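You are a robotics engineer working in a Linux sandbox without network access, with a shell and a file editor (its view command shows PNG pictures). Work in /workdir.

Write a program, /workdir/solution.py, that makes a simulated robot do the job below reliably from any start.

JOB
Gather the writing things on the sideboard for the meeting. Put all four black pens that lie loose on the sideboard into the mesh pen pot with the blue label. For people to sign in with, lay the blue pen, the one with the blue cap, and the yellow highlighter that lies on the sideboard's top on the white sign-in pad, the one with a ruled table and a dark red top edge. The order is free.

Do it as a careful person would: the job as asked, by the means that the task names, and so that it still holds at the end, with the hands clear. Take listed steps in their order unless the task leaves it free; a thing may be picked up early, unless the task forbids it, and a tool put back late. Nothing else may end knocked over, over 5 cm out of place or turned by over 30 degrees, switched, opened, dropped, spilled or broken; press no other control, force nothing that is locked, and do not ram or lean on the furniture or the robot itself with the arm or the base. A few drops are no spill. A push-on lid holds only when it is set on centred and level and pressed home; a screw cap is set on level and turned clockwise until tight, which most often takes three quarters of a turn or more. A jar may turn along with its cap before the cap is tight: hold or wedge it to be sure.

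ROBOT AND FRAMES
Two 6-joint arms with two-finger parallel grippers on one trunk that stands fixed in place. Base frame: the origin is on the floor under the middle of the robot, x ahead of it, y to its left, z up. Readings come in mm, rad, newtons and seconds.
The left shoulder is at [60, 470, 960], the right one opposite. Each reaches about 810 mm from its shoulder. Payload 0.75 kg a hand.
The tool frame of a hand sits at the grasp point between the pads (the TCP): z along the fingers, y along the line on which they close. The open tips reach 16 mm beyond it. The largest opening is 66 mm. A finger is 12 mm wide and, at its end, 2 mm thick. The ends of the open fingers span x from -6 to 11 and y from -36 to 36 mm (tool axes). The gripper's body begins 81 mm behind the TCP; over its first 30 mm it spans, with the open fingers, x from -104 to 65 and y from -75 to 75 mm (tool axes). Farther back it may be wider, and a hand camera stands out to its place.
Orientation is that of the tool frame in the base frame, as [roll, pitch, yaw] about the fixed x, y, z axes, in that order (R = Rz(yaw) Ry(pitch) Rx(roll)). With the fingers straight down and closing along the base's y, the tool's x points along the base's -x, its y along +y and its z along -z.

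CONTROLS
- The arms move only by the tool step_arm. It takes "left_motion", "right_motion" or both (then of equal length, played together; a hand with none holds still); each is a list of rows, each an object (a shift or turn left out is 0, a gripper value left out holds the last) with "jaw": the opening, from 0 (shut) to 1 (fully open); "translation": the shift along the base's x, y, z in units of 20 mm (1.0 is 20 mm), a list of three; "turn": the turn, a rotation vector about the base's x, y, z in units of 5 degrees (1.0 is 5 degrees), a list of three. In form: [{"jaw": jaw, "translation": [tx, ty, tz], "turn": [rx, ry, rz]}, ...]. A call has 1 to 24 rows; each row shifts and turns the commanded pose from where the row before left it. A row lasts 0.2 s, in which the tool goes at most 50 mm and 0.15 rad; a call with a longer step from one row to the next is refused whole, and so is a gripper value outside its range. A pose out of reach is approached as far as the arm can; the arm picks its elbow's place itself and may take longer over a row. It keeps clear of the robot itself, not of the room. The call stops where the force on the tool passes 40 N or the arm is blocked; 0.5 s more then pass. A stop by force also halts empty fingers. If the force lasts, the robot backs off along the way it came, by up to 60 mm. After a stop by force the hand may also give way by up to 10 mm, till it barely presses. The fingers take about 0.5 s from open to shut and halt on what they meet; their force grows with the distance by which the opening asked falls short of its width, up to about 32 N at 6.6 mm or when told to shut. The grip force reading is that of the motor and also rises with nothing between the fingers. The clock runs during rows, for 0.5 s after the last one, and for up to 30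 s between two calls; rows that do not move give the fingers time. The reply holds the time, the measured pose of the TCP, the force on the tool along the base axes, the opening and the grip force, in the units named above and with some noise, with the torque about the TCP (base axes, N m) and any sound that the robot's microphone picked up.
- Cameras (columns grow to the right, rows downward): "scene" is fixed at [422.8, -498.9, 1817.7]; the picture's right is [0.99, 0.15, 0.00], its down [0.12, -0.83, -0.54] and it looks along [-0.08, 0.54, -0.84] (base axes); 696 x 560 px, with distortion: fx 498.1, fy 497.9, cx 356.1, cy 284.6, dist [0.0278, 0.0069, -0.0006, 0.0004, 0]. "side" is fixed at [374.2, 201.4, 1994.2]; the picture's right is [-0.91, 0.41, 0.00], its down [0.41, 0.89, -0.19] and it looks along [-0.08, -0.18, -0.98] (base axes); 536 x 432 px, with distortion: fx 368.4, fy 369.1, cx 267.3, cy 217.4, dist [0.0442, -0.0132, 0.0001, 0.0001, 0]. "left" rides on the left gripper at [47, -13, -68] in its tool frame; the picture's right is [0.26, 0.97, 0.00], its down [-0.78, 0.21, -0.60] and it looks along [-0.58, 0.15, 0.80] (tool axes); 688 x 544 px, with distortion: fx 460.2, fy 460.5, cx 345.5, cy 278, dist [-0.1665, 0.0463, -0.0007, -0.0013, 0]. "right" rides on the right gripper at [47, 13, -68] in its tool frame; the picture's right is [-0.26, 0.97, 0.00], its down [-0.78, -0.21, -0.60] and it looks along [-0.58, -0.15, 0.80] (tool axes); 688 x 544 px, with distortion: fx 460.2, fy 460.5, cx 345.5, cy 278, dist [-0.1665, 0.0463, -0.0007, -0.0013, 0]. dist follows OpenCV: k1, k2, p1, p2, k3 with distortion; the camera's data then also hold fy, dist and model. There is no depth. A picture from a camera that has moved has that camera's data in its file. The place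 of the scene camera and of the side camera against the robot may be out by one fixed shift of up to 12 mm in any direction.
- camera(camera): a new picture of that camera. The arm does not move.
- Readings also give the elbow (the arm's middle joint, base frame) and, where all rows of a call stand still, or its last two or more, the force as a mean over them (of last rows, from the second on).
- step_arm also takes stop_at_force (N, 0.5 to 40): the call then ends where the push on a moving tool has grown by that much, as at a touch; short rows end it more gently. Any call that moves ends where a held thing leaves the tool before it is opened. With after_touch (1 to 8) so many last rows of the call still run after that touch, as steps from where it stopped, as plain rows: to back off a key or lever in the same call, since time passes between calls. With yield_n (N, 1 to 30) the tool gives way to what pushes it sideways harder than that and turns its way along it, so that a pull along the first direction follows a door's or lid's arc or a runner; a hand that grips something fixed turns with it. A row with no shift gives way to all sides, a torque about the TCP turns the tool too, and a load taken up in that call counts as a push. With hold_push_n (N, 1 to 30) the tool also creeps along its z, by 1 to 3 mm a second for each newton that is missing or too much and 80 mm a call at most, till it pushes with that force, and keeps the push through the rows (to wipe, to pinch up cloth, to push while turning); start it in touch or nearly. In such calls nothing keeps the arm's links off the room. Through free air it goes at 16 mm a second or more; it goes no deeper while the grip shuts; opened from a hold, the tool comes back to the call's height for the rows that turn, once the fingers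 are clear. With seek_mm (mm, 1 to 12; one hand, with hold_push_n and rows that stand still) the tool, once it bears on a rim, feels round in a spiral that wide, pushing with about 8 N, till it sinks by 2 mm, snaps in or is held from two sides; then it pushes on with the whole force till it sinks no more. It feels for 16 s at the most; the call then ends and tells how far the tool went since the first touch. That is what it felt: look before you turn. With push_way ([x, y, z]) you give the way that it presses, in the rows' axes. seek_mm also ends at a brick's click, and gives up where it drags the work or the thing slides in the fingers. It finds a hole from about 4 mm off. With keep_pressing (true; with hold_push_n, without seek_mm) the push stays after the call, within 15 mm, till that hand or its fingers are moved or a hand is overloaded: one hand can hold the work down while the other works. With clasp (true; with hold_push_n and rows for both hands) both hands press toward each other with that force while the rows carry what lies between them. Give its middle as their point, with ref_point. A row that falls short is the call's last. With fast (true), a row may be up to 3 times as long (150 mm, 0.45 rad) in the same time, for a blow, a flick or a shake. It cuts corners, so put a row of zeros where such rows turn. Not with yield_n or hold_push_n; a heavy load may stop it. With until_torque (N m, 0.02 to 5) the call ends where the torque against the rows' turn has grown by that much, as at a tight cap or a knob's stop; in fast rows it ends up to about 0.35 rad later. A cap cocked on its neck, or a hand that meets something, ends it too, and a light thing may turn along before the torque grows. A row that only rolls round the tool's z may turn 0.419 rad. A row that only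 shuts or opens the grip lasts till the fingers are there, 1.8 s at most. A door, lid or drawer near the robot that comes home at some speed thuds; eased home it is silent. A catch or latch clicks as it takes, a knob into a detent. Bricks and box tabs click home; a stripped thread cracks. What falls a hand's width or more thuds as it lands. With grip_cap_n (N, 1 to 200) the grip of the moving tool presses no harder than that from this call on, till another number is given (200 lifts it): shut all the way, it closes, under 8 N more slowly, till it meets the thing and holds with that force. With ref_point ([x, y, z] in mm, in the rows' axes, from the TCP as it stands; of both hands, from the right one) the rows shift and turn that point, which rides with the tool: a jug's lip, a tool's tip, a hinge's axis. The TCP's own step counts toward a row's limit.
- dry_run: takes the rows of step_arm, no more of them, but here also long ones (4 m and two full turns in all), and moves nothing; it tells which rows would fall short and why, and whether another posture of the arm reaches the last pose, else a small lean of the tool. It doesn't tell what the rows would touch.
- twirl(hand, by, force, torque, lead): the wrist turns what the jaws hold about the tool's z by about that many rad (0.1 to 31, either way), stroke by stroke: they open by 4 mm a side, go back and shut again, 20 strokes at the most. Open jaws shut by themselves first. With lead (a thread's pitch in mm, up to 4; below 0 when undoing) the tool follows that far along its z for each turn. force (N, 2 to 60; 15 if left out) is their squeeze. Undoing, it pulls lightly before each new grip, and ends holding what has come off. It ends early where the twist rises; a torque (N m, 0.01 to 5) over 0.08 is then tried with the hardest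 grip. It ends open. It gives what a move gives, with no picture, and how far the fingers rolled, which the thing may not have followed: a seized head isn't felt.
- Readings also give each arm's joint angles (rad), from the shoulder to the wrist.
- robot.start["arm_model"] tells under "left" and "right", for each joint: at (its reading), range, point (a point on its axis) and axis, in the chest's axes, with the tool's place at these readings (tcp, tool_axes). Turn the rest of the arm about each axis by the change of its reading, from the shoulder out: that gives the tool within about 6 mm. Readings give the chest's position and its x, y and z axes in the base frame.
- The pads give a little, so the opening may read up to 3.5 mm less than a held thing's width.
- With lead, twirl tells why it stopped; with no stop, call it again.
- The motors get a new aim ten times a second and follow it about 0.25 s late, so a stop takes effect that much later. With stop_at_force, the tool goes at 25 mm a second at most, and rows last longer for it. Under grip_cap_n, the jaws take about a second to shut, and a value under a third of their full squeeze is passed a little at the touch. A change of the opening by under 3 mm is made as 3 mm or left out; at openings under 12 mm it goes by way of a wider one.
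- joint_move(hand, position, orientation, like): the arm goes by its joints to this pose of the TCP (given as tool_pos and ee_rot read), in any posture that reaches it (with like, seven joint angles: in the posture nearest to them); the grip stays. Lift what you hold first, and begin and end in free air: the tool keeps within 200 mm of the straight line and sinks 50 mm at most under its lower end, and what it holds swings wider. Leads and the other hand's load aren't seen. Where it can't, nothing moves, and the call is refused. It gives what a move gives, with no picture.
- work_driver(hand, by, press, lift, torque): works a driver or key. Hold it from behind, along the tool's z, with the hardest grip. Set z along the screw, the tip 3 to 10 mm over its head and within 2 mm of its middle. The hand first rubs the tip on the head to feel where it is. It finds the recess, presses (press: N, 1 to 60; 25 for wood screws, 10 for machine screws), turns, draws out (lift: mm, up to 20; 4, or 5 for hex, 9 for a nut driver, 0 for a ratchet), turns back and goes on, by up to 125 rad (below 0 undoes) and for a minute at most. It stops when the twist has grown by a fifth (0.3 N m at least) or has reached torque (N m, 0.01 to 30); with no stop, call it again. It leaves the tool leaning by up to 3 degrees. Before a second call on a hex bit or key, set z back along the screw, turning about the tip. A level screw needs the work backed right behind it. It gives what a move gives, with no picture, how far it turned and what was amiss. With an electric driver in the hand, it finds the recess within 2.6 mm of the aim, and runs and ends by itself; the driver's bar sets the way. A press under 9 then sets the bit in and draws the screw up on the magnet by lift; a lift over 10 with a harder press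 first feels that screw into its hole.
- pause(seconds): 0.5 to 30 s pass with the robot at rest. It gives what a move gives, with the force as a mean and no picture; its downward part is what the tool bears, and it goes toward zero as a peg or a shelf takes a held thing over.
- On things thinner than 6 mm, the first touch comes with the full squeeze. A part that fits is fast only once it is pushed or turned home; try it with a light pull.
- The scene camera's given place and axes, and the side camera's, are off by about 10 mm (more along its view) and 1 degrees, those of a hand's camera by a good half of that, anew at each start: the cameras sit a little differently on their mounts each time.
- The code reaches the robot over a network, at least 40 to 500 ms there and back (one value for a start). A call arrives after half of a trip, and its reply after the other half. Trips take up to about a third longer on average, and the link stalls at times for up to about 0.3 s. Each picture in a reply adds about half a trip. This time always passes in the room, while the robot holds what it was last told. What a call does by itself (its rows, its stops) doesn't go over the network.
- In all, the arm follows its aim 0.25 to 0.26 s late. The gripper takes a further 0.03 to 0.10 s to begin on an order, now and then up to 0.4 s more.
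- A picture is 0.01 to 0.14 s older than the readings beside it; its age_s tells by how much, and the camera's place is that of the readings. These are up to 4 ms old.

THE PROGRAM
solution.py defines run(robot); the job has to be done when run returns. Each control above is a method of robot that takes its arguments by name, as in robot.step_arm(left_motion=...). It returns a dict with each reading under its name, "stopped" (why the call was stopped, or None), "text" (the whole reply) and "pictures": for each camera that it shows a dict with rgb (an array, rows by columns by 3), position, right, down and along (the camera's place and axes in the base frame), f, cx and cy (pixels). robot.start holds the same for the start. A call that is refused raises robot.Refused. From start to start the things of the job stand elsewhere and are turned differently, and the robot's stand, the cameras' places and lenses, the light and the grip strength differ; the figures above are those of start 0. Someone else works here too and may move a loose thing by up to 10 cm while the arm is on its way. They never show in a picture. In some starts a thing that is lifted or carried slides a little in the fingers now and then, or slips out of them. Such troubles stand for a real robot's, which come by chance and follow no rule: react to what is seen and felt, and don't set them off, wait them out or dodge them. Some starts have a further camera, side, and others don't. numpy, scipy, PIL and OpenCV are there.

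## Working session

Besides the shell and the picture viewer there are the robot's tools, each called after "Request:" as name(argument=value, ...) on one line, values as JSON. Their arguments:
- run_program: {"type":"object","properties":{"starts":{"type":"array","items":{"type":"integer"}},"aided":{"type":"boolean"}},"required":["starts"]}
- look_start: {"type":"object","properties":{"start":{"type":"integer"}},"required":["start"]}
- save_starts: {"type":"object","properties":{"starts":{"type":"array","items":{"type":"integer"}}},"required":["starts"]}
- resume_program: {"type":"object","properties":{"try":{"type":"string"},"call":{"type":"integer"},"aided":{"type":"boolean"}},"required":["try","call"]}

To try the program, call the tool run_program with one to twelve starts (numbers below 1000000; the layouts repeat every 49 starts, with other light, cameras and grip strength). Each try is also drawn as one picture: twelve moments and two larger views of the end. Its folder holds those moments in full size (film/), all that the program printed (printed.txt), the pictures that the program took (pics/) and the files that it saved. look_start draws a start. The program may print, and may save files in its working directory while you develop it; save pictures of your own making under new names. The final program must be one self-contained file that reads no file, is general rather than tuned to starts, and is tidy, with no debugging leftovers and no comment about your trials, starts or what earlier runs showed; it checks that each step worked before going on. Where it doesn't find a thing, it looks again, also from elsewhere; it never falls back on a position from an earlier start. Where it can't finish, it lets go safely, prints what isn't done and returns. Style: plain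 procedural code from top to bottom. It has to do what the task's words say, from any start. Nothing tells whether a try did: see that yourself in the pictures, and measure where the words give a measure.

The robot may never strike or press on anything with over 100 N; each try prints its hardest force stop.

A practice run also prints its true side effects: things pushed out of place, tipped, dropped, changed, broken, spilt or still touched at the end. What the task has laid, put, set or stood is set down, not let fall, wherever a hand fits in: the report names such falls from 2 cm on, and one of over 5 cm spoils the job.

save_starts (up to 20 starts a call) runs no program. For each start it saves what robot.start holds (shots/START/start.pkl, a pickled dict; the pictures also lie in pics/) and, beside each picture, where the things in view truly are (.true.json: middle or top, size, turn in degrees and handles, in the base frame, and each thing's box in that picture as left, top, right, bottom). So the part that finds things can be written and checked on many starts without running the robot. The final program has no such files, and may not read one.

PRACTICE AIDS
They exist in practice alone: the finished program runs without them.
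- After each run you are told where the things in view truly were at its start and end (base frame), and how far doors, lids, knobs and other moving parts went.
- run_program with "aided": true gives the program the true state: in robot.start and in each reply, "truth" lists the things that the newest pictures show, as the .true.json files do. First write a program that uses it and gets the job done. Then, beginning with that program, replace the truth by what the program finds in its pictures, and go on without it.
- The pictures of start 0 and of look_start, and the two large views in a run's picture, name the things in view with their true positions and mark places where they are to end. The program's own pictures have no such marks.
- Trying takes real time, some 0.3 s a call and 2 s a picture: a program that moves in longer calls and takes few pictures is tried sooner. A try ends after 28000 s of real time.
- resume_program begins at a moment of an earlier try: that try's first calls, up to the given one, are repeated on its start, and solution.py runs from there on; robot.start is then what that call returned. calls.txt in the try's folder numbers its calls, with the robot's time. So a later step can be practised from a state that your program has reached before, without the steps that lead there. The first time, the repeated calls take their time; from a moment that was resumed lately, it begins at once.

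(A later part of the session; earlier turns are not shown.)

```bash
cd /workdir && cat src/a_geom.py src/b_pad.py src/c_move.py
```

```text
"""Put the four black pens into the blue-labelled pot and lay the blue pen and the highlighter on the sign-in pad.

The arms' readings are some degrees off, so each arm first calibrates itself on the ruled pad.
Lengths are in mm and angles in rad; a pose is a 4 x 4 matrix in the base frame.
"""
import itertools

import cv2
import numpy as np
from scipy import ndimage
from scipy.optimize import least_squares
from scipy.spatial.transform import Rotation

DEG = np.pi / 180
HANDS = ("left", "right")
WORK_MIDDLE = (550, 0, 908)  # where the search for the pad begins
TALLEST = 215.0  # height over the top that clears all things on it
WALL = 175.0  # how far the top is free behind the pad's middle
# The spaces that the hands keep out of: the side of the pad, and where they begin beside and ahead of its middle.
CLUTTER = [(-1, 275.0, -55.0), (-1, 385.0, -180.0), (1, 650.0, -180.0)]
MOST_STEPS = 40

# The pad in its own frame: the origin is in the middle of its top, and x points to the red edge.
PAD_HALF = np.array([148.5, 105.0])
PAD_THICK = 8.0
PAD_RED_FROM = 138.5
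PAD_ROWS = np.linspace(-133.6, 107.0, 15)
PAD_COLUMNS = np.array([-92.3, -46.1, 8.5, 75.7, 92.5])

# A thing's frame lies on its axis at one end, with x toward the other. A pen's lies at the tail.
BLACK, BLUE, YELLOW = "black pen", "blue pen", "highlighter"
LENGTH = {BLACK: 147.0, BLUE: 147.0, YELLOW: 124.0}
RADIUS = {BLACK: 4.7, BLUE: 4.7, YELLOW: 8.0}
# Where along it a thing may be gripped: a squeeze on a cap's rim pushes the cap off.
BARREL = {BLACK: (0.0, 113.0), BLUE: (0.0, 113.0), YELLOW: (39.0, 85.0)}
COUNT = {BLACK: 4, BLUE: 1, YELLOW: 1}
POT_RADIUS = 44.0
POT_HEIGHT = 98.0
POT_FLOOR = 4.0
POT_SPOTS = (12, -12, 21, -21, 0)  # how far beside the pot's middle one pen after the other is stood
FULL_POT = (54.0, 138.0)  # radius and height of a pot with pens standing in it

# The hand in its tool frame.
JAW_MAX = 66.0
TIP_Z = 16.0
TIP_CORNERS = np.array([[6.0, -33.0, 16.0], [6.0, 33.0, 16.0]])
# The corners of three cuts through the left finger of a shut hand.
FINGER_CUTS = np.array([[(-4.3, 0, 16), (6, 0, 16), (-4.3, 1.2, 16), (6, 1.2, 16)],
                        [(-23, 5, -37), (19.5, 5, -37), (-14, 32, -37), (14, 32, -37)],
                        [(-28, 7, -60), (25, 7, -60), (-14, 35, -60), (14, 35, -60)]])
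# The rest of the hand as boxes: rail, bracket, body and camera.
HAND_BOXES = [((-19, -78, -104), (24, 78, -78)), ((-104, -24, -138), (-32, 24, -100)),
              ((-32, -30, -200), (24, 30, -104)), ((24, -26, -104), (65, 26, -70))]
# Half of the band within which friction holds each unloaded joint still.
JOINT_PLAY = np.array([2.3, 8.8, 7.4, 2.2, 3.3, 2.9]) / 1000

# How far an arm may differ from its readings: joint angles, shoulder, links, and the camera's shift and turn.
ARM_SPREAD = np.array([0.04, 0.03, 0.03, 0.05, 0.05, 0.06] + [30.0, 30.0, 15.0] + [3.0] * 3 + [5.0, 5.0, 9.0] + [0.012] * 3)

state = {}


class Trouble(Exception):
    """A step that didn't work."""


# ---------------------------------------------------------------- poses and kinematics

def pose(position=(0, 0, 0), rotvec=(0, 0, 0)):
    result = np.eye(4)
    result[:3, :3] = cv2.Rodrigues(np.array(rotvec, float))[0]
    result[:3, 3] = position
    return result


def turn(axis, angle):
    return pose(rotvec=np.eye(3)["xyz".index(axis)] * angle)


def apply(frame, points):
    return np.asarray(points, float) @ frame[:3, :3].T + frame[:3, 3]


def step_between(start, end):
    """Shift and turn from one pose to another, in the base's axes."""
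    return np.r_[end[:3, 3] - start[:3, 3], Rotation.from_matrix(end[:3, :3] @ start[:3, :3].T).as_rotvec()]


def stepped(frame, step):
    return pose(frame[:3, 3] + step[:3], step[3:]) @ pose(-frame[:3, 3]) @ frame


def heading(frame):
    return np.arctan2(frame[1, 0], frame[0, 0])


def wrapped(angle):
    return (angle + np.pi) % (2 * np.pi) - np.pi


def hand_pose(tcp, yaw=0.0, pitch=0.0, roll=0.0):
    """Fingers down, then pitched to point ahead, rolled to point left, and yawed."""
    return pose(tcp) @ turn("z", yaw) @ turn("x", roll) @ turn("y", np.pi - pitch)


def read_pose(hand):
    reading = state["reading"]
    return pose(reading[hand + "_tool_pos"], Rotation.from_euler("xyz", reading[hand + "_ee_rot"]).as_rotvec())


def forward(shape, q):
    """The tool's pose at joint angles q. An arm's shape is its shoulder's place and its three links' lengths."""
    upper, fore, wrist = (pose((0, 0, length)) for length in shape[3:])
    return (pose(shape[:3], (0, 0, q[0])) @ turn("y", q[1]) @ upper @ turn("y", q[2]) @ fore
            @ turn("z", q[3]) @ turn("y", q[4]) @ turn("z", q[5]) @ wrist)


def inverse(shape, tool):
    """Joint angles with the elbow up. Out of reach, the arm comes out straight."""
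    upper, fore, wrist = shape[3:]
    span = tool[:3, 3] - wrist * tool[:3, 2] - shape[:3]
    bend = np.arccos(np.clip((span @ span - upper ** 2 - fore ** 2) / (2 * upper * fore), -1, 1))
    swing = np.arctan2(span[1], span[0])
    lean = np.arctan2(np.hypot(*span[:2]), span[2]) - np.arctan2(fore * np.sin(bend), upper + fore * np.cos(bend))
    rest = (turn("z", swing) @ turn("y", lean + bend)).T[:3, :3] @ tool[:3, :3]
    return np.array([swing, lean, bend, np.arctan2(rest[1, 2], rest[0, 2]),
                     np.arccos(np.clip(rest[2, 2], -1, 1)), np.arctan2(rest[2, 1], -rest[2, 0])])


def sag(q):
    """How far the arm's weight draws each joint away from its aim."""
    upper, fore, wrist = np.sin([q[1], q[1] + q[2], q[1] + q[2] + q[4] * np.cos(q[3])])
    return np.array([0, 19 * upper + 13 * fore + 4 * wrist, 6.6 * fore, 0, 4.2 * wrist, 0]) / 1000


def joint_play(q):
    return JOINT_PLAY + abs(sag(q)) * (0, 0.47, 0, 0, 0, 0)


def read_joints(hand):
    return inverse(state[hand]["shape"], read_pose(hand))


def guess_command(hand):
    """Tell the commanded pose from where the arm has come to rest."""
    q = read_joints(hand)
    state[hand].update(command=forward(state[hand]["shape"], q - sag(q)), moves=0)


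def set_up_arm(hand, start):
    """Take the arm's shape, its joint limits and its camera's mount from the start data."""
    model = start["arm_model"][hand]
    points = np.array(model["point"] + [model["tcp"]])[[1, 3, 5, 7]]
    shape = np.r_[points[0] + start["chest position"], np.linalg.norm(np.diff(points, axis=0), axis=1)]
    arm = state[hand] = {"shape": shape, "errors": np.zeros(18), "views": [], "tips": None}
    guess_command(hand)
    limits = np.delete(model["range"], 2, axis=0)
    limits[1:3] += (read_joints(hand) - np.delete(model["at"], 2))[1:3, None]
    limits[2, 0] = 0.3   # clear of the straight elbow
    limits[4, 0] = 0.25  # and of the straight wrist
    arm["limits"] = limits
    arm["mount"] = np.linalg.inv(read_pose(hand)) @ told_camera(start["pictures"][hand])["pose"]


def pose_at(hand, q, errors=None):
    """Where the tool really is at these joint readings."""
    errors = state[hand]["errors"] if errors is None else errors
    return forward(state[hand]["shape"] + errors[6:12], q + errors[:6])


def true_pose(hand):
    return pose_at(hand, read_joints(hand))


def joints_for(hand, tool):
    errors = state[hand]["errors"]
    return inverse(state[hand]["shape"] + errors[6:12], tool) - errors[:6]


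def joint_margin(hand, tool):
    q, limits = joints_for(hand, tool), state[hand]["limits"]
    return min((q - limits[:, 0]).min(), (limits[:, 1] - q).min())


# ---------------------------------------------------------------- cameras

def told_camera(picture):
    axes = np.array([picture["right"], picture["down"], picture["along"]], float).T
    return {"pose": pose(picture["position"], Rotation.from_matrix(axes).as_rotvec()),
            "focal": np.array([picture["f"], picture.get("fy", picture["f"])]),
            "centre": np.array([picture["cx"], picture["cy"]]),
            "dist": np.array(picture.get("dist", np.zeros(5)), float),
            "rgb": np.ascontiguousarray(picture["rgb"], np.uint8), "free": np.ones(picture["rgb"].shape[:2], np.float32)}


def project(view, points, camera=None):
    """Pixels of base-frame points; what is behind the camera or far aside lands outside the picture."""
    camera = view["pose"] if camera is None else camera
    local = (np.asarray(points, float) - camera[:3, 3]) @ camera[:3, :3]
    depth = np.maximum(local[..., 2], 1e-3)
    x, y = local[..., 0] / depth, local[..., 1] / depth
    r2 = np.minimum(x * x + y * y, 2.0)
    k1, k2, p1, p2, k3 = view["dist"]
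    radial = 1 + r2 * (k1 + r2 * (k2 + r2 * k3))
    bent = np.stack([x * radial + 2 * p1 * x * y + p2 * (r2 + 2 * x * x),
                     y * radial + 2 * p2 * x * y + p1 * (r2 + 2 * y * y)], -1)
    return np.clip(bent * view["focal"] + view["centre"], -5000, 5000)


def sample(image, pixels):
    pixels = pixels.astype(np.float32)
    return cv2.remap(image, pixels[..., 0], pixels[..., 1], cv2.INTER_LINEAR)


def plane_pixels(view, frame, half, step):
    """Pixels of a square grid on the xy plane of a frame; columns run along x, rows along y."""
    xs, ys = (np.arange(-round(h / step), round(h / step) + 1) * step for h in half)
    grid = xs[None, :, None] * frame[:3, 0] + ys[:, None, None] * frame[:3, 1] + frame[:3, 3]
    return project(view, grid)


def log_colours(view):
    return cv2.LUT(view["rgb"], np.log(np.arange(256, dtype=np.float32) + 8))


def mount_pose(hand, errors=None):
    errors = state[hand]["errors"] if errors is None else errors
    return state[hand]["mount"] @ pose(errors[12:15], errors[15:])


def finger_pieces(opening):
    """Points that span the convex pieces of both fingers."""
    for side, first in itertools.product((-1, 1), range(len(FINGER_CUTS) - 1)):
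        corners = (FINGER_CUTS[first:first + 2].reshape(-1, 3) + (0, opening / 2, 0)) * (1, side, 1)
        yield np.linspace(corners[:, None], corners[None], 12).reshape(-1, 3)


def finger_mask(view, mount):
    """The part of a hand camera's picture that its own fingers cover."""
    covered = np.zeros(view["rgb"].shape[:2], np.uint8)
    for points in finger_pieces(view["opening"]):
        pixels = project(view, points[apply(np.linalg.inv(mount), points)[:, 2] > 4], mount)
        cv2.fillConvexPoly(covered, cv2.convexHull(np.round(pixels).astype(np.int32)), 1)
    return covered


def place_view(view):
    """Give a hand camera's picture the pose and the finger mask that follow from the present calibration."""
    hand = view["hand"]
    view["pose"] = pose_at(hand, view["q"]) @ mount_pose(hand)
    brush = cv2.getStructuringElement(cv2.MORPH_ELLIPSE, (61, 61) if state[hand]["tips"] is None else (9, 9))
    view["free"] = 1 - cv2.dilate(finger_mask(view, mount_pose(hand)), brush).astype(np.float32)


def make_view(name, picture):
    view = told_camera(picture)
    if name in HANDS:
        tool = view["pose"] @ np.linalg.inv(state[name]["mount"])
        view.update(hand=name, q=inverse(state[name]["shape"], tool), opening=state["reading"][name + "_opening"])
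        place_view(view)
    else:
        view["pose"] = state.get(name, view["pose"])
    return view


def look(name):
    return make_view(name, state["robot"].camera(camera=name)["pictures"][name])


# ---------------------------------------------------------------- finding the pad

def plain_light(view):
    """The picture's brightness without thin dark lines."""
    return cv2.morphologyEx(log_colours(view)[..., 1], cv2.MORPH_CLOSE, np.ones((5, 5)))


def match_pad(view):
    """Search a room camera's picture for a white sheet of the pad's size with a red edge."""
    step, reach, guess = 3.0, 450, pose(WORK_MIDDLE)
    colours = log_colours(view)
    red = cv2.blur(colours[..., 0] - np.maximum(colours[..., 1], colours[..., 2]), (3, 3))
    layers = np.dstack([plain_light(view), np.clip(red - np.median(red) - 0.1, 0, 0.3), view["free"]])
    flat = sample(layers, plane_pixels(view, guess, [reach + 190] * 2, step))
    long_side, short_side = (2 * PAD_HALF / step).astype(int)
    front, back, side = (int(round(v / step)) for v in (PAD_HALF[0], PAD_RED_FROM, PAD_HALF[1]))
    middle = flat.shape[0] // 2
    border = middle - int(reach / step)
    best = (-np.inf, guess)
    for yaw in np.arange(-180, 180, 4.0):
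        light, red, free = cv2.split(cv2.warpAffine(flat, cv2.getRotationMatrix2D((middle, middle), yaw, 1), flat.shape[:2]))
        free = cv2.erode(free, np.ones((5, 5))) > 0.99
        light = cv2.GaussianBlur(light, (0, 0), 1.0)
        across = cv2.blur(np.clip(cv2.Sobel(light, -1, 1, 0) / 8, -0.12, 0.12) * free, (1, short_side))
        along = cv2.blur(np.clip(cv2.Sobel(light, -1, 0, 1) / 8, -0.12, 0.12) * free, (long_side, 1))
        strip = cv2.blur(red * free, (3, short_side))
        score = (np.roll(across, front, 1) - np.roll(across, -back, 1) + np.roll(strip, -back - 2, 1)
                 + np.roll(along, side, 0) - np.roll(along, -side, 0))
        _, top, _, cell = cv2.minMaxLoc(score[border:-border, border:-border])
        if top > best[0]:
            best = (top, guess @ turn("z", yaw * DEG) @ pose((*(np.array(cell) + border - middle) * step, 0)))
    return best[1]


def pad_marks(rules):
    """Points on the pad's outline and rules, their outward normals, and which of them are on rules."""
    marks = []
    for y in np.arange(-98, 99, 5.0):
        marks += [(-PAD_HALF[0], y, -1, 0, 0), (PAD_RED_FROM, y, 1, 0, 0)]
    for x in np.arange(-142, 134, 5.0):
        marks += [(x, -PAD_HALF[1], 0, -1, 0), (x, PAD_HALF[1], 0, 1, 0)]
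    if rules:
        marks += [(x, y, 1, 0, 1) for x in PAD_ROWS for y in np.arange(-86, 87, 9.0) if abs(y - PAD_COLUMNS).min() > 3]
        marks += [(x + dx, y, 0, 1, 1) for y in PAD_COLUMNS for x in PAD_ROWS[:-2] for dx in (4.5, 8.6, 12.7)]
    marks = np.array(marks)
    zero = np.zeros(len(marks))
    return np.c_[marks[:, :2], zero], np.c_[marks[:, 2:4], zero], marks[:, 4:] > 0


def catch_pad(view, pad):
    """Try many camera poses round the expected one, and keep the one that fits the pad's outline best."""
    random = np.random.default_rng(0)
    spread = np.array([15.0] * 3 + [3 * DEG] * 3)
    layers = np.dstack([cv2.GaussianBlur(plain_light(view), (0, 0), 1.5), view["free"]])
    points, normals, _ = (values[::3] for values in pad_marks(False))
    points, normals = apply(np.linalg.inv(view["pose"]) @ pad, points), normals @ pad[:3, :3].T @ view["pose"][:3, :3]

    def misfit(trials, width):
        axes = Rotation.from_rotvec(trials[:, 3:]).as_matrix()
        inside, outside = (sample(layers, project(view, (points + side * normals - trials[:, None, :3]) @ axes, np.eye(4)))
                           for side in (-width, width))
        seen = np.minimum(inside[..., 1], outside[..., 1]) > 0.99
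        fit = np.where(seen, np.clip((inside - outside)[..., 0] / 0.2, 0, 1), 0.4)
        return 0.3 * ((trials / spread) ** 2).sum(1) - fit.sum(1)

    best = np.zeros((1, 6))
    for count, width, scatter in ((12000, 9, 1.0), (4000, 6, 0.4), (3000, 4, 0.2), (3000, 2.5, 0.1), (2000, 1.5, 0.05)):
        trials = best[random.integers(len(best), size=count)] + scatter * spread * random.normal(size=(count, 6))
        best = trials[np.argsort(np.concatenate([misfit(part, width) for part in np.split(trials, count // 1000)]))[:40]]
    return view["pose"] @ pose(best[0, :3], best[0, 3:])


def find_edges(view, camera, pad, reach, rules, drop=0.0):
    """Search across the pad's expected lines. Returns what is found, and how many of the marks are in sight.

    Where a side of the pad faces the camera, its outline is taken to lie lower by drop, or left out for the rules.
    """
    points, normals, on_rule = pad_marks(rules)
    facing = ~on_rule & (((apply(np.linalg.inv(pad), camera[:3, 3]) - points) * normals).sum(1, keepdims=True) > 0)
    pixels = project(view, apply(pad, points), camera)
    along = project(view, apply(pad, points + np.cross((0, 0, 1), normals)), camera) - pixels
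    along /= np.linalg.norm(along, axis=1, keepdims=True) + 1e-9
    across = along[:, ::-1] * (1, -1)
    scale = ((project(view, apply(pad, points + normals), camera) - pixels) * across).sum(1, keepdims=True)
    across *= np.sign(scale)
    offsets = np.arange(-40, 40.1, 0.5)
    lines = pixels[:, None] + offsets[:, None] * across[:, None]
    light = log_colours(view)[..., 1] if rules else plain_light(view)
    profile = np.mean([sample(light, lines + t * along[:, None]) for t in range(-3, 4)], axis=0)
    response = np.where(on_rule, 25 * ndimage.gaussian_filter1d(profile, 2, order=2),
                        -5 * ndimage.gaussian_filter1d(profile, 2, order=1))
    free = ndimage.minimum_filter1d(sample(view["free"], lines), 17) > 0.99
    free &= np.where(on_rule, abs(scale) > 0.62, ~(facing & rules))  # rules don't show from afar or at a slant
    response *= free & (abs(offsets) <= np.clip(reach * abs(scale), 1.5, 36))
    rows, peak = np.arange(len(points)), np.clip(response.argmax(1), 1, len(offsets) - 2)
    before, top, after = (response[rows, peak + k] for k in (-1, 0, 1))
    found = (top > 0.07) & (before > 0) & (after > 0)
    offset = offsets[peak] + 0.25 * (before - after) / np.minimum(before - 2 * top + after, -1e-9)
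    edges = apply(pad, points - facing * (0, 0, drop))[found], (pixels + offset[:, None] * across)[found], across[found]
    return edges, free[:, len(offsets) // 2].sum()


def fit_lines(view, camera, pad, drop):
    """Fit a camera's pose to the pad's lines. Returns it with its covariance and the share of lines that agree."""
    spread = np.array([20.0] * 3 + [3 * DEG] * 3)

    def misfit(x):
        points, pixels, across = edges
        return np.r_[((project(view, points, camera @ pose(x[:3], x[3:])) - pixels) * across).sum(1), x / spread]

    for reach, rules in ((7, False), (5, True), (3, True), (2, True)):
        edges, in_sight = find_edges(view, camera, pad, reach, rules, drop)
        if len(edges[0]) < 25:
            return camera, np.diag(spread ** 2), 0.0
        fit = least_squares(misfit, np.zeros(6), x_scale=spread, loss="soft_l1", f_scale=reach / 6, max_nfev=15)
        camera = camera @ pose(fit.x[:3], fit.x[3:])
    return camera, np.linalg.inv(fit.jac.T @ fit.jac), (abs(fit.fun[:-6]) < 0.8).sum() / max(in_sight, 100)


def trace_pad(view, camera, pad):
    """The better of two fits: the pad's sides may show as dark as the wood or as bright as the paper."""
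    return max((fit_lines(view, camera, pad, drop) for drop in (0.0, PAD_THICK)), key=lambda fit: fit[2])


def find_finger_tips(views):
    """Pixels of the open fingers' tip corners. The brightest of several pictures shows only the fingers dark."""
    light = np.max([cv2.GaussianBlur(log_colours(view)[..., 1], (0, 0), 0.8) for view in views], axis=0)
    mount = state[views[0]["hand"]]["mount"]
    shape = finger_mask(views[0], mount).astype(np.float32)
    outline = cv2.GaussianBlur(shape, (0, 0), 6) - cv2.GaussianBlur(shape, (0, 0), 1.5)
    tips, zoom, half, reach = [], 4, 10, 80
    for corner, side in zip(TIP_CORNERS, (-1, 1)):
        x, y = project(views[0], corner, mount).astype(int)
        around = light[y - 20 - reach:y + 55 + reach, x - 40 - reach:x + 40 + reach]
        match = cv2.matchTemplate(around, outline[y - 20:y + 55, x - 40:x + 40], cv2.TM_CCOEFF)
        x, y = np.array(cv2.minMaxLoc(match)[3]) - reach + (x, y)
        patch = cv2.resize(np.exp(light[y - half:y + half, x - half:x + half]), None, fx=zoom, fy=zoom)
        dark = np.uint8(patch <= np.percentile(patch, (5, 50)).mean())
        rows, columns = np.nonzero(cv2.morphologyEx(dark, cv2.MORPH_OPEN, np.ones((5, 5))))
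        if not len(rows):
            return None
        tip = np.argmin(rows + side * columns)
        tips.append((np.array([columns[tip], rows[tip]]) + 0.5) / zoom - 0.5 + (x - half, y - half))
    return np.array(tips)


# ---------------------------------------------------------------- moving

def play(hand, rows):
    for first in range(0, len(rows), 24):
        try:
            state["reading"] = state["robot"].step_arm(**{hand + "_motion": rows[first:first + 24]})
        except state["robot"].Refused as refusal:
            raise Trouble(f"a move was refused ({refusal})") from refusal
        if state["reading"]["stopped"]:
            guess_command(hand)
            raise Trouble(f"the {hand} arm was {state['reading']['stopped']}")


def rows_along(path, pace):
    """Rows that follow a finely spaced path of poses by at most pace mm each."""
    steps = np.array([step_between(a, b) for a, b in zip(path, path[1:])])
    lengths = np.maximum(np.linalg.norm(steps[:, :3], axis=1) / pace, np.linalg.norm(steps[:, 3:], axis=1) / 0.11)
    done = np.r_[0, np.cumsum(lengths + 1e-6)]
    stops = [path[i] for i in np.searchsorted(done, np.linspace(0, done[-1], int(done[-1]) + 2) - 1e-9)]
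    steps = [step_between(a, b) for a, b in zip(stops, stops[1:])]
    return [{"translation": (step[:3] / 20).tolist(), "turn": (step[3:] / (5 * DEG)).tolist()} for step in steps]


def path_to(hand, aim, straight, count):
    """Poses from the commanded one to that at these joint angles, in a straight line or by turning the joints evenly."""
    start, shape = state[hand]["command"], state[hand]["shape"]
    if straight:
        return [stepped(start, step) for step in np.linspace(np.zeros(6), step_between(start, forward(shape, aim)), count)]
    return [forward(shape, q) for q in np.linspace(inverse(shape, start), aim, count)]


def aim_for(hand, goal, straight):
    """The joint angles to command so that sag and friction leave the arm at the goal; and where it should come to rest."""
    leads, rests = np.linspace(-1, 1, 81)[:, None] * joint_play(goal), read_joints(hand)
    for share, tool in zip(np.linspace(0, 1, 13)[1:], path_to(hand, goal - sag(goal), straight, 13)[1:]):
        q = inverse(state[hand]["shape"], tool)
        rests = np.clip(rests, *(q + sag(q) + share * leads + side * joint_play(q) for side in (-1, 1)))
    best = (abs(rests - goal) + 0.02 * abs(leads)).argmin(0), range(6)
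    return goal - sag(goal) + leads[best], rests[best]


def move(hand, tool, pace=30.0, straight=True, jaw=None):
    """Bring the tool to a true pose. A part of each miss goes into what is known of the commanded pose."""
    arm = state[hand]
    aim, expected = aim_for(hand, np.clip(joints_for(hand, tool), *arm["limits"].T), straight)
    path = path_to(hand, aim, straight, 301)
    rows = rows_along(path, pace)
    if jaw is not None:
        rows[0]["jaw"] = jaw / JAW_MAX
    play(hand, rows + [{}])
    arm["moves"] += 1
    miss = step_between(forward(arm["shape"], expected), read_pose(hand))
    arm["command"] = stepped(path[-1], miss / min(arm["moves"] + 0.5, 4))
    if np.linalg.norm(true_pose(hand)[:3, 3] - tool[:3, 3]) > 45:
        raise Trouble(f"the {hand} arm didn't get there")


def hand_points(opening):
    """Points all over the hand, in its tool frame."""
    boxes = [np.stack(np.meshgrid(*[np.linspace(a, b, 2 + int((b - a) / 18)) for a, b in zip(*box)]), -1).reshape(-1, 3)
             for box in HAND_BOXES]
    fingers = (np.linspace(FINGER_CUTS[0], FINGER_CUTS[1], 6).reshape(-1, 3), FINGER_CUTS[2])
    fingers = np.concatenate(fingers) + (0, opening / 2, 0)
    return np.concatenate(boxes + [fingers, fingers * (1, -1, 1)])


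def viewing_pose(hand, target, distance, yaw, pitch, roll=0.0):
    """The tool's pose in which its camera sees the target between the fingertips, from that distance."""
    camera = state[hand]["mount"][:3, 3]
    ray = np.array([0, 0, TIP_Z]) - camera
    return hand_pose(target, yaw, pitch, roll) @ pose(-camera - ray * distance / np.linalg.norm(ray))


def bearing(hand, point):
    offset = np.asarray(point)[:2] - state[hand]["shape"][:2]
    return np.arctan2(offset[1], offset[0])
```

```bash
cd /workdir && cat src/d_calib.py src/e_find.py
```

```text
# ---------------------------------------------------------------- calibration

def pose_gap(first, second):
    """Shift and turn from the first pose to the second, in the first one's axes."""
    gap = np.linalg.inv(first) @ second
    return np.r_[gap[:3, 3], cv2.Rodrigues(gap[:3, :3])[0].ravel()]


def view_misfit(view, errors):
    hand = view["hand"]
    return view["weight"] @ pose_gap(view["traced"], pose_at(hand, view["q"], errors) @ mount_pose(hand, errors))


def fit_arm(hand):
    """Fit the arm's errors to its views of the pad and of its own fingertips. Returns the worst view's misfit."""
    arm = state[hand]

    def misfit(errors):
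        parts = [view_misfit(view, errors) for view in arm["views"]] + [errors / ARM_SPREAD]
        if arm["tips"] is not None:
            parts.append((project(arm["views"][0], TIP_CORNERS, mount_pose(hand, errors)) - arm["tips"]).ravel())
        return np.concatenate(parts)

    arm["errors"] = least_squares(misfit, arm["errors"], x_scale=ARM_SPREAD, loss="soft_l1", f_scale=3, max_nfev=20).x
    return max(np.linalg.norm(view_misfit(view, arm["errors"])) for view in arm["views"])


def note_pad(view, camera):
    """Trace the pad in a hand camera's picture. Tells whether its lines agree."""
    view["traced"], covariance, share = trace_pad(view, camera, state["pad"])
    covariance = covariance + np.diag([0.8 ** 2] * 3 + [(0.2 * DEG) ** 2] * 3)
    view["weight"] = np.linalg.inv(np.linalg.cholesky(covariance))
    return share >= 0.87


def high_enough(points):
    """Tells whether these points pass above whatever may stand on the top."""
    x, y, z = apply(np.linalg.inv(state["top"]), points).T
    return (z > np.where((y < -PAD_HALF[1] - 110) & (x > -PAD_HALF[0] - 30), TALLEST, 100)).all()


def calibration_poses(hand, count):
    """Joint angles at which a hand looks at the pad, as different from each other as may be."""
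    ahead, points = bearing(hand, state["pad"][:3, 3]), hand_points(JAW_MAX)
    middle = state["pad"][:3, 3] - 25 * np.array([np.cos(ahead), np.sin(ahead), 0])
    options = [viewing_pose(hand, middle, distance, ahead + yaw * DEG, pitch * DEG, roll * DEG)
               for distance, pitch, yaw, roll in itertools.product(
                   (330, 260, 400), (0, 10, -15, 20, -30, 30), (0, -25, 25, -50, 50), (0, -18, 18))]
    options = [tool for tool in options if joint_margin(hand, tool) > 0.08 and high_enough(apply(tool, points))]
    if len(options) < count:
        raise Trouble(f"the {hand} arm can't look at the pad")
    options = np.array([joints_for(hand, tool) for tool in options])
    joints = options * (2, 2, 2, 1, 1.5, 0.7)
    chosen = [0]
    while len(chosen) < count:
        chosen.append(np.linalg.norm(joints[:, None] - joints[chosen], axis=2).min(1).argmax())
    order = [chosen.pop(0)]
    while chosen:
        order.append(chosen.pop(np.linalg.norm(joints[chosen] - joints[order[-1]], axis=1).argmin()))
    return options[order]


def calibrate(hand, count):
    """Look at the pad from several poses and fit the arm to what it sees."""
    arm, pictures = state[hand], []
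    arm.update(views=[], tips=None, errors=np.zeros(18))
    for q in calibration_poses(hand, count):
        move(hand, pose_at(hand, q), straight=False, jaw=JAW_MAX)
        pictures.append(look(hand))
        if note_pad(pictures[-1], catch_pad(pictures[-1], state["pad"])):
            arm["views"].append(pictures[-1])
            fit_arm(hand)
    if len(arm["views"]) < 5:
        raise Trouble(f"the {hand} camera didn't see enough of the pad")
    arm["tips"] = find_finger_tips(pictures)
    if arm["tips"] is None or fit_arm(hand) > 5:
        raise Trouble(f"the {hand} camera's pictures don't agree")
    for view in arm["views"]:
        place_view(view)


# ---------------------------------------------------------------- finding things

def colour_layers(view):
    """Brightness, its square and blueness, each only where the picture is free, and that mask."""
    if "layers" not in view:
        red, green, blue = cv2.split(np.log(cv2.medianBlur(view["rgb"], 5).astype(np.float32) + 8))
        light = (red + green + blue) / 3
        view["layers"] = np.dstack([light, light ** 2, blue - red, np.ones_like(red)]) * view["free"][..., None]
    return view["layers"]


def strip_reader(flat, step):
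    """Gives a function that reads, for every cell, the brightness, roughness and blueness of a strip near it."""
    means = {}

    def strip(first, last, aside=0.0, width=3.0):
        size = (2 * int((last - first) / step / 2) + 1, 2 * int(width / step / 2) + 1)
        if size not in means:
            light, square, blue, free = cv2.split(cv2.blur(flat, size, borderType=cv2.BORDER_CONSTANT))
            free = np.where(free > 0.7, free, np.nan)
            means[size] = np.array([light / free, np.sqrt(abs(square / free - (light / free) ** 2)), blue / free])
        return np.roll(means[size], (-round(aside / step), -round((first + last) / 2 / step)), (1, 2))
    return strip


def beside(strip, first, last, aside, width=3.0):
    return np.array([strip(first, last, side * aside, width) for side in (-1, 1)])


def pen_score(strip):
    """How well a gel pen fits with its tail at a cell: a cream stub, then a grey refill and a darker grip."""
    def tint(part, flanks):
        """On wood a pen shows as bluer than its flanks, and on paper as darker."""
        return np.maximum(part[2] - np.fmax(*flanks[:, 2]), (np.fmin(*flanks[:, 0]) - part[0]) / 8)

    stub, refill, barrel, grip = strip(9, 26), strip(35, 52), strip(55, 74), strip(94, 103, 0, 6)
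    by_refill = beside(strip, 35, 52, 7.5)
    ground = (np.fmin(*by_refill[:, 0]) + np.fmax(*by_refill[:, 0])) / 2
    stands_out = np.fmax(stub[0] - np.fmax(*beside(strip, 9, 26, 4.5, 1)[:, 0]), ground - refill[0])
    # Each cue, with the value that it should reach and the shortfall that costs the whole score.
    cues = [(stub[0] - refill[0], 0.25, 0.3), (refill[0] - stub[0], -0.8, 0.5), (stands_out, 0.15, 0.3),
            (refill[0] - grip[0], 0.6, 2.5), (refill[2] - stub[2], 0.055, 0.2), (barrel[2] - stub[2], 0.05, 0.3),
            (grip[2] - stub[2], 0.065, 0.4), (stub[2] - grip[2], -0.3, 0.3), (stub[2], -0.8, 0.3),
            (tint(refill, by_refill), 0.05, 0.35), (tint(grip, beside(strip, 94, 103, 9)), 0.05, 0.4),
            (-stub[1] - refill[1] - grip[1] / 2, 0.0, 1.5)]
    return 1 - sum(np.maximum(wanted - cue, 0) / shortfall for cue, wanted, shortfall in cues)


def pen_candidates(view, frame, reach):
    """The poses within reach of a frame at which a pen fits better than next to them, best first."""
    step, rim, found = 1.5, 9, []
    flat = sample(colour_layers(view), plane_pixels(view, frame, [reach + 130] * 2, step))
    middle, cells = flat.shape[0] // 2, int(reach / step)
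    corner = middle - cells - rim
    for yaw in range(0, 360, 3):
        warp = cv2.getRotationMatrix2D((middle, middle), yaw, 1) - [[0, 0, corner]] * 2
        turned = cv2.warpAffine(flat, warp, (len(flat) - corner, 2 * (cells + rim) + 1))
        scores = np.nan_to_num(pen_score(strip_reader(turned, step)))[rim:-rim, rim:rim + 2 * cells + 1]
        for row, column in np.argwhere((scores > 0.1) & (scores == cv2.dilate(scores, np.ones((5, 5))))):
            found.append((scores[row, column], yaw, (column - cells) * step, (row - cells) * step))
    return [frame @ turn("z", yaw * DEG) @ pose((x, y, 0)) for _, yaw, x, y in sorted(found, reverse=True)[:80]]


def centre_pen(view, place):
    """Move a pen's pose onto the line about which the picture is mirrored. Also tells how well, for each 10 mm."""
    flat = sample(colour_layers(view), plane_pixels(view, place @ pose((56, 0, 0)), (50, 14), 0.5))
    cuts = flat[:, 1:].reshape(len(flat), 10, -1, 4).mean(2)
    slopes = ndimage.gaussian_filter1d(cuts[..., [0, 2]] / np.maximum(cuts[..., 3:], 0.01) * (1, 2), 1.2, axis=0, order=1)
    slopes /= np.hypot(np.linalg.norm(slopes, axis=2, keepdims=True), 0.07)
    slopes *= ndimage.minimum_filter1d(cuts[..., 3:], 5, axis=0) > 0.5
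    rows, aside = np.arange(-12, 13)[:, None] + len(flat) // 2, np.arange(3, 15)
    mirrored = np.maximum(-(slopes[rows + aside] * slopes[rows - aside]).sum(3), -0.1).sum(1) / 4
    ends = np.array(list(itertools.product(np.arange(-2, 2.1, 0.25), np.arange(-3, 3.1, 0.25))))
    lines = np.linspace(*ends.T, 10, axis=1) * 2 + 12
    fits = ndimage.map_coordinates(mirrored, [lines, np.broadcast_to(np.arange(10), lines.shape)], order=1)
    best = fits.sum(1).argmax()
    first, last = ends[best]
    return place @ pose((11, first, 0), (0, 0, (last - first) / 90)) @ pose((-11, 0, 0)), fits[best]


def fit_pen(view, place):
    """Fit a pen's pose to its middle line and to the end of its stub, and score it there."""
    place, mirrored = centre_pen(view, settle(view, BLACK, place))
    flat = sample(colour_layers(view), plane_pixels(view, place @ pose((55, 0, 0)), (65, 12), 0.5))
    light, _, _, free = flat[21:28].mean(0).T
    stub_end = 48 + ndimage.gaussian_filter1d(light / np.maximum(free, 0.01), 4, order=1)[68:93].argmin()
    score = np.nan_to_num(pen_score(strip_reader(flat, 0.5))[24, stub_end - 40])
    if on_pad(apply(place, [(35, 0, 0), (100, 0, 0)])):  # a clear barrel has only a faint outline on paper
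        score += (mirrored[2:].mean() - 0.6) / 2
    else:
        score += (mirrored.mean() - 0.8) / 4 - max(0, 0.5 - np.sort(mirrored)[:5].mean()) / 2 - max(0, 0.3 - mirrored[:2].mean())
    # A slanting look meets the stub's skin before its axis.
    x, y, z = apply(np.linalg.inv(place), view["pose"][:3, 3]) - (30, 0, 0)
    return score, place @ pose((stub_end / 2 - 30 + 2.5 * x / np.hypot(y, z), 0, 0))


def axis_points(kind, place):
    return apply(place, np.linspace((0, 0, 0), (LENGTH[kind], 0, 0), 31))


def middle_of(thing):
    return apply(thing["place"], (LENGTH[thing["kind"]] / 2, 0, 0))


def on_pad(points, margin=0.0):
    return (abs(apply(np.linalg.inv(state["pad"]), points)[..., :2]) < PAD_HALF - margin).all()


def on_top(point):
    """Tells whether a point is over the sideboard, which is little deeper than the pad is long."""
    return -8 < apply(np.linalg.inv(state["top"]), point)[0] + PAD_HALF[0] < 2 * PAD_HALF[0] + 40


def settle(view, kind, place):
    """Slide the ends of a find along their rays to the height at which they rest on the top or on the pad."""
    points, camera = axis_points(kind, place), view["pose"][:3, 3]
    heights = [state["table"] + RADIUS[kind] + PAD_THICK * (on_pad(points[15]) or on_pad(points[end])) for end in (0, -1)]
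    first, last = (camera + (end - camera) * (height - camera[2]) / (end[2] - camera[2])
                   for end, height in zip(points[[0, -1]], heights))
    x, y, z = last - first
    return pose(first) @ turn("z", np.arctan2(y, x)) @ turn("y", -np.arctan2(z, np.hypot(x, y)))


def pen_kind(view, place):
    """Tell the blue pen by its cap or by its refill, as either may be hidden."""
    _, _, blueness, free = sample(colour_layers(view), project(view, axis_points(BLACK, place))[None])[0].T
    stub, refill, cap = (blueness[part].sum() / free[part].sum() if free[part].mean() > 0.1 else np.nan
                         for part in (slice(2, 6), slice(7, 11), slice(25, 30)))
    return BLUE if cap - stub > 0.4 or refill - stub > 0.165 else BLACK


def gap_between(thing, other):
    """The least distance between two things' axes, as seen from above."""
    first, second = (axis_points(each["kind"], each["place"])[:, :2] for each in (thing, other))
    return np.linalg.norm(first[:, None] - second, axis=2).min()


def pens_in(view, middle, reach):
    """The pens round a place. Of finds that lie across one another, the best is kept."""
    frame, pens = pose((*middle[:2], state["table"] + RADIUS[BLACK] + PAD_THICK * on_pad(middle))), []
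    for score, place in sorted((fit_pen(view, place) for place in pen_candidates(view, frame, reach)), key=lambda fit: -fit[0]):
        pen = {"kind": BLACK, "place": place, "score": score}
        if score > 0.15 and all(gap_between(pen, other) > 5.5 for other in pens):
            pens.append(dict(pen, kind=pen_kind(view, place)))
    return pens


def held_pen_score(strip):
    """How well a pen in the air fits with its tail at a cell: a barrel that stands out, then a dark grip."""
    barrel, grip = strip(45, 76), strip(85, 107, 0, 6)
    flanks = beside(strip, 45, 76, 8) - barrel
    stands_out = np.hypot(flanks[:, 0], 3 * flanks[:, 2]).min(0)
    darker = np.minimum(beside(strip, 85, 107, 9)[:, 0].min(0), strip(62, 76)[0]) - grip[0]
    return np.minimum(stands_out, 0.3) + np.minimum(darker, 0.4) + darker / 100 - barrel[1] - grip[1]


def seen_grip(view, tool, grip):
    """The grip on a pen that may have slid or swung in the fingers, if a picture from the side shows it well."""
    step, best = 1.5, (0.34, grip)
    for swing in range(-30, 101, 2):
        swung = pose((0, 0, 10), (0, swing * DEG, 0)) @ pose((0, 0, -10))
        place = tool @ swung @ np.linalg.inv(grip) @ turn("x", 90 * DEG)
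        flat = sample(colour_layers(view), plane_pixels(view, place @ pose((48, 0, 0)), (72, 21), step))
        _, top, _, cell = cv2.minMaxLoc(np.nan_to_num(held_pen_score(strip_reader(flat, step)))[9:20, 6:27])
        if top > best[0]:
            place = place @ pose((*(np.array(cell) - (10, 5)) * step, 0), (-90 * DEG, 0, 0))
            best = (top, np.linalg.inv(place) @ tool)
    return best[1]


def highlighters_in(view, middle, reach):
    """Yellow sticks that have a highlighter's size at the height of the top."""
    frame, half = pose((*middle[:2], state["table"] + RADIUS[YELLOW])), int(reach + LENGTH[YELLOW] / 2)
    pixels = plane_pixels(view, frame, (half, half), 1.0)
    red, green, blue = cv2.split(cv2.GaussianBlur(sample(log_colours(view), pixels), (0, 0), 1.0))
    yellow = (green - blue > 0.6) & (abs(red - green - 0.05) < 0.3) & (sample(view["free"], pixels) > 0.99)
    labels, _ = ndimage.label(cv2.morphologyEx(np.uint8(yellow), cv2.MORPH_CLOSE, np.ones((5, 5))))
    found = []
    for label in np.nonzero(np.bincount(labels.ravel())[1:] > 1000)[0] + 1:
        cells = np.argwhere(labels == label)[:, ::-1] - half
        variances, axes = np.linalg.eigh(np.cov(cells.T))
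        width, length = np.sqrt(12 * variances)
        yaw = np.arctan(axes[1, 1] / (axes[0, 1] or 1e-9))
        place = frame @ pose((*cells.mean(0), 0), (0, 0, yaw)) @ pose((-LENGTH[YELLOW] / 2, 0, 0))
        x, y, z = abs(apply(np.linalg.inv(place), view["pose"][:3, 3]) - (LENGTH[YELLOW] / 2, 0, 0))
        if -14 < length - LENGTH[YELLOW] < 22 + 20 * x / z and width < 26 + 16 * y / z:
            found.append({"kind": YELLOW, "place": settle(view, YELLOW, place), "score": 1.0})
    return found


def pot_scores(view, middle, reach):
    """For cells 2 mm apart round a place: how well a black foot ring and rim fit, and how much of them is in sight."""
    offsets, border = np.arange(-reach, reach + 1, 2), 27
    foot, rim = (sample(colour_layers(view), plane_pixels(view, pose((*middle[:2], state["table"] + height)),
                                                          [reach + 2 * border] * 2, 2)) for height in (3, POT_HEIGHT - 2))
    foot, rim = (np.where(flat[..., 3] > 0.99, flat[..., 0], np.nan) for flat in (foot, rim))
    to_camera = view["pose"][:2, 3] - np.dstack(np.meshgrid(middle[0] + offsets, middle[1] + offsets))
    score, seen = np.zeros((2, len(offsets), len(offsets)))

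    def ring(flat, outside):
        column, row = np.round(outward * (POT_RADIUS + outside) / 2).astype(int) + border
        return flat[row:row + len(offsets), column:column + len(offsets)]

    for angle in np.arange(0, 360, 10) * DEG:
        outward = np.array([np.cos(angle), np.sin(angle)])
        foot_edge = np.minimum(ring(foot, 3), ring(foot, 8)) - np.minimum(ring(foot, -1.5), ring(foot, -3.5))
        rim_edge = np.fmax(ring(rim, 6), ring(rim, -8)) - ring(rim, -1)
        cue = np.where(to_camera @ outward > -0.1 * (view["pose"][2, 3] - state["table"]), foot_edge / 0.5, rim_edge / 0.25)
        score += np.nan_to_num(np.clip(cue, -1, 1))
        seen += np.isfinite(cue)
    return score / 36, seen / 36


def pots_in(views, middle, reach, least):
    """Where pots stand round a place by all these pictures together, the best fit first."""
    score, seen = np.sum([pot_scores(view, middle, reach) for view in views], axis=0)
    fit = cv2.GaussianBlur(score / np.maximum(seen, 0.65), (0, 0), 0.7)
    peaks = np.argwhere((fit > least) & (fit == ndimage.maximum_filter(fit, 41)))
    places = [middle[:2] + 2 * peak[::-1] - reach for peak in sorted(peaks, key=lambda peak: -fit[tuple(peak)])]
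    return [at for at in places if on_top((*at, state["table"]))]


def label_blue(views, at):
    """The largest share of a pot's wall that shows blue in one of these pictures."""
    angles, heights = np.meshgrid(np.arange(0, 360, 6) * DEG, np.arange(10, 36, 4))
    wall = np.dstack([at[0] + 41.5 * np.cos(angles), at[1] + 41.5 * np.sin(angles), state["table"] + heights])
    return max((sample(colour_layers(view), project(view, wall))[..., 2] > 0.7).mean() for view in views)


def pot_size(pot):
    return FULL_POT if pot["full"] else (POT_RADIUS, POT_HEIGHT)


def without_pots(view):
    """The same picture, with the pots and what stands in them no longer counted as free."""
    free, angles = view["free"].copy(), np.arange(0, 360, 15) * DEG
    circle = np.c_[np.cos(angles), np.sin(angles), 0 * angles]
    for pot in state["pots"]:
        radius, height = pot_size(pot)
        outline = np.r_[circle * (POT_RADIUS - 3), circle * radius + (0, 0, height)] + (*pot["at"], state["table"])
        if (apply(np.linalg.inv(view["pose"]), outline)[:, 2] > 20).all():
            cv2.fillConvexPoly(free, cv2.convexHull(project(view, outline).astype(np.int32)), 0)
    return {**{key: value for key, value in view.items() if key != "layers"}, "free": free}
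```

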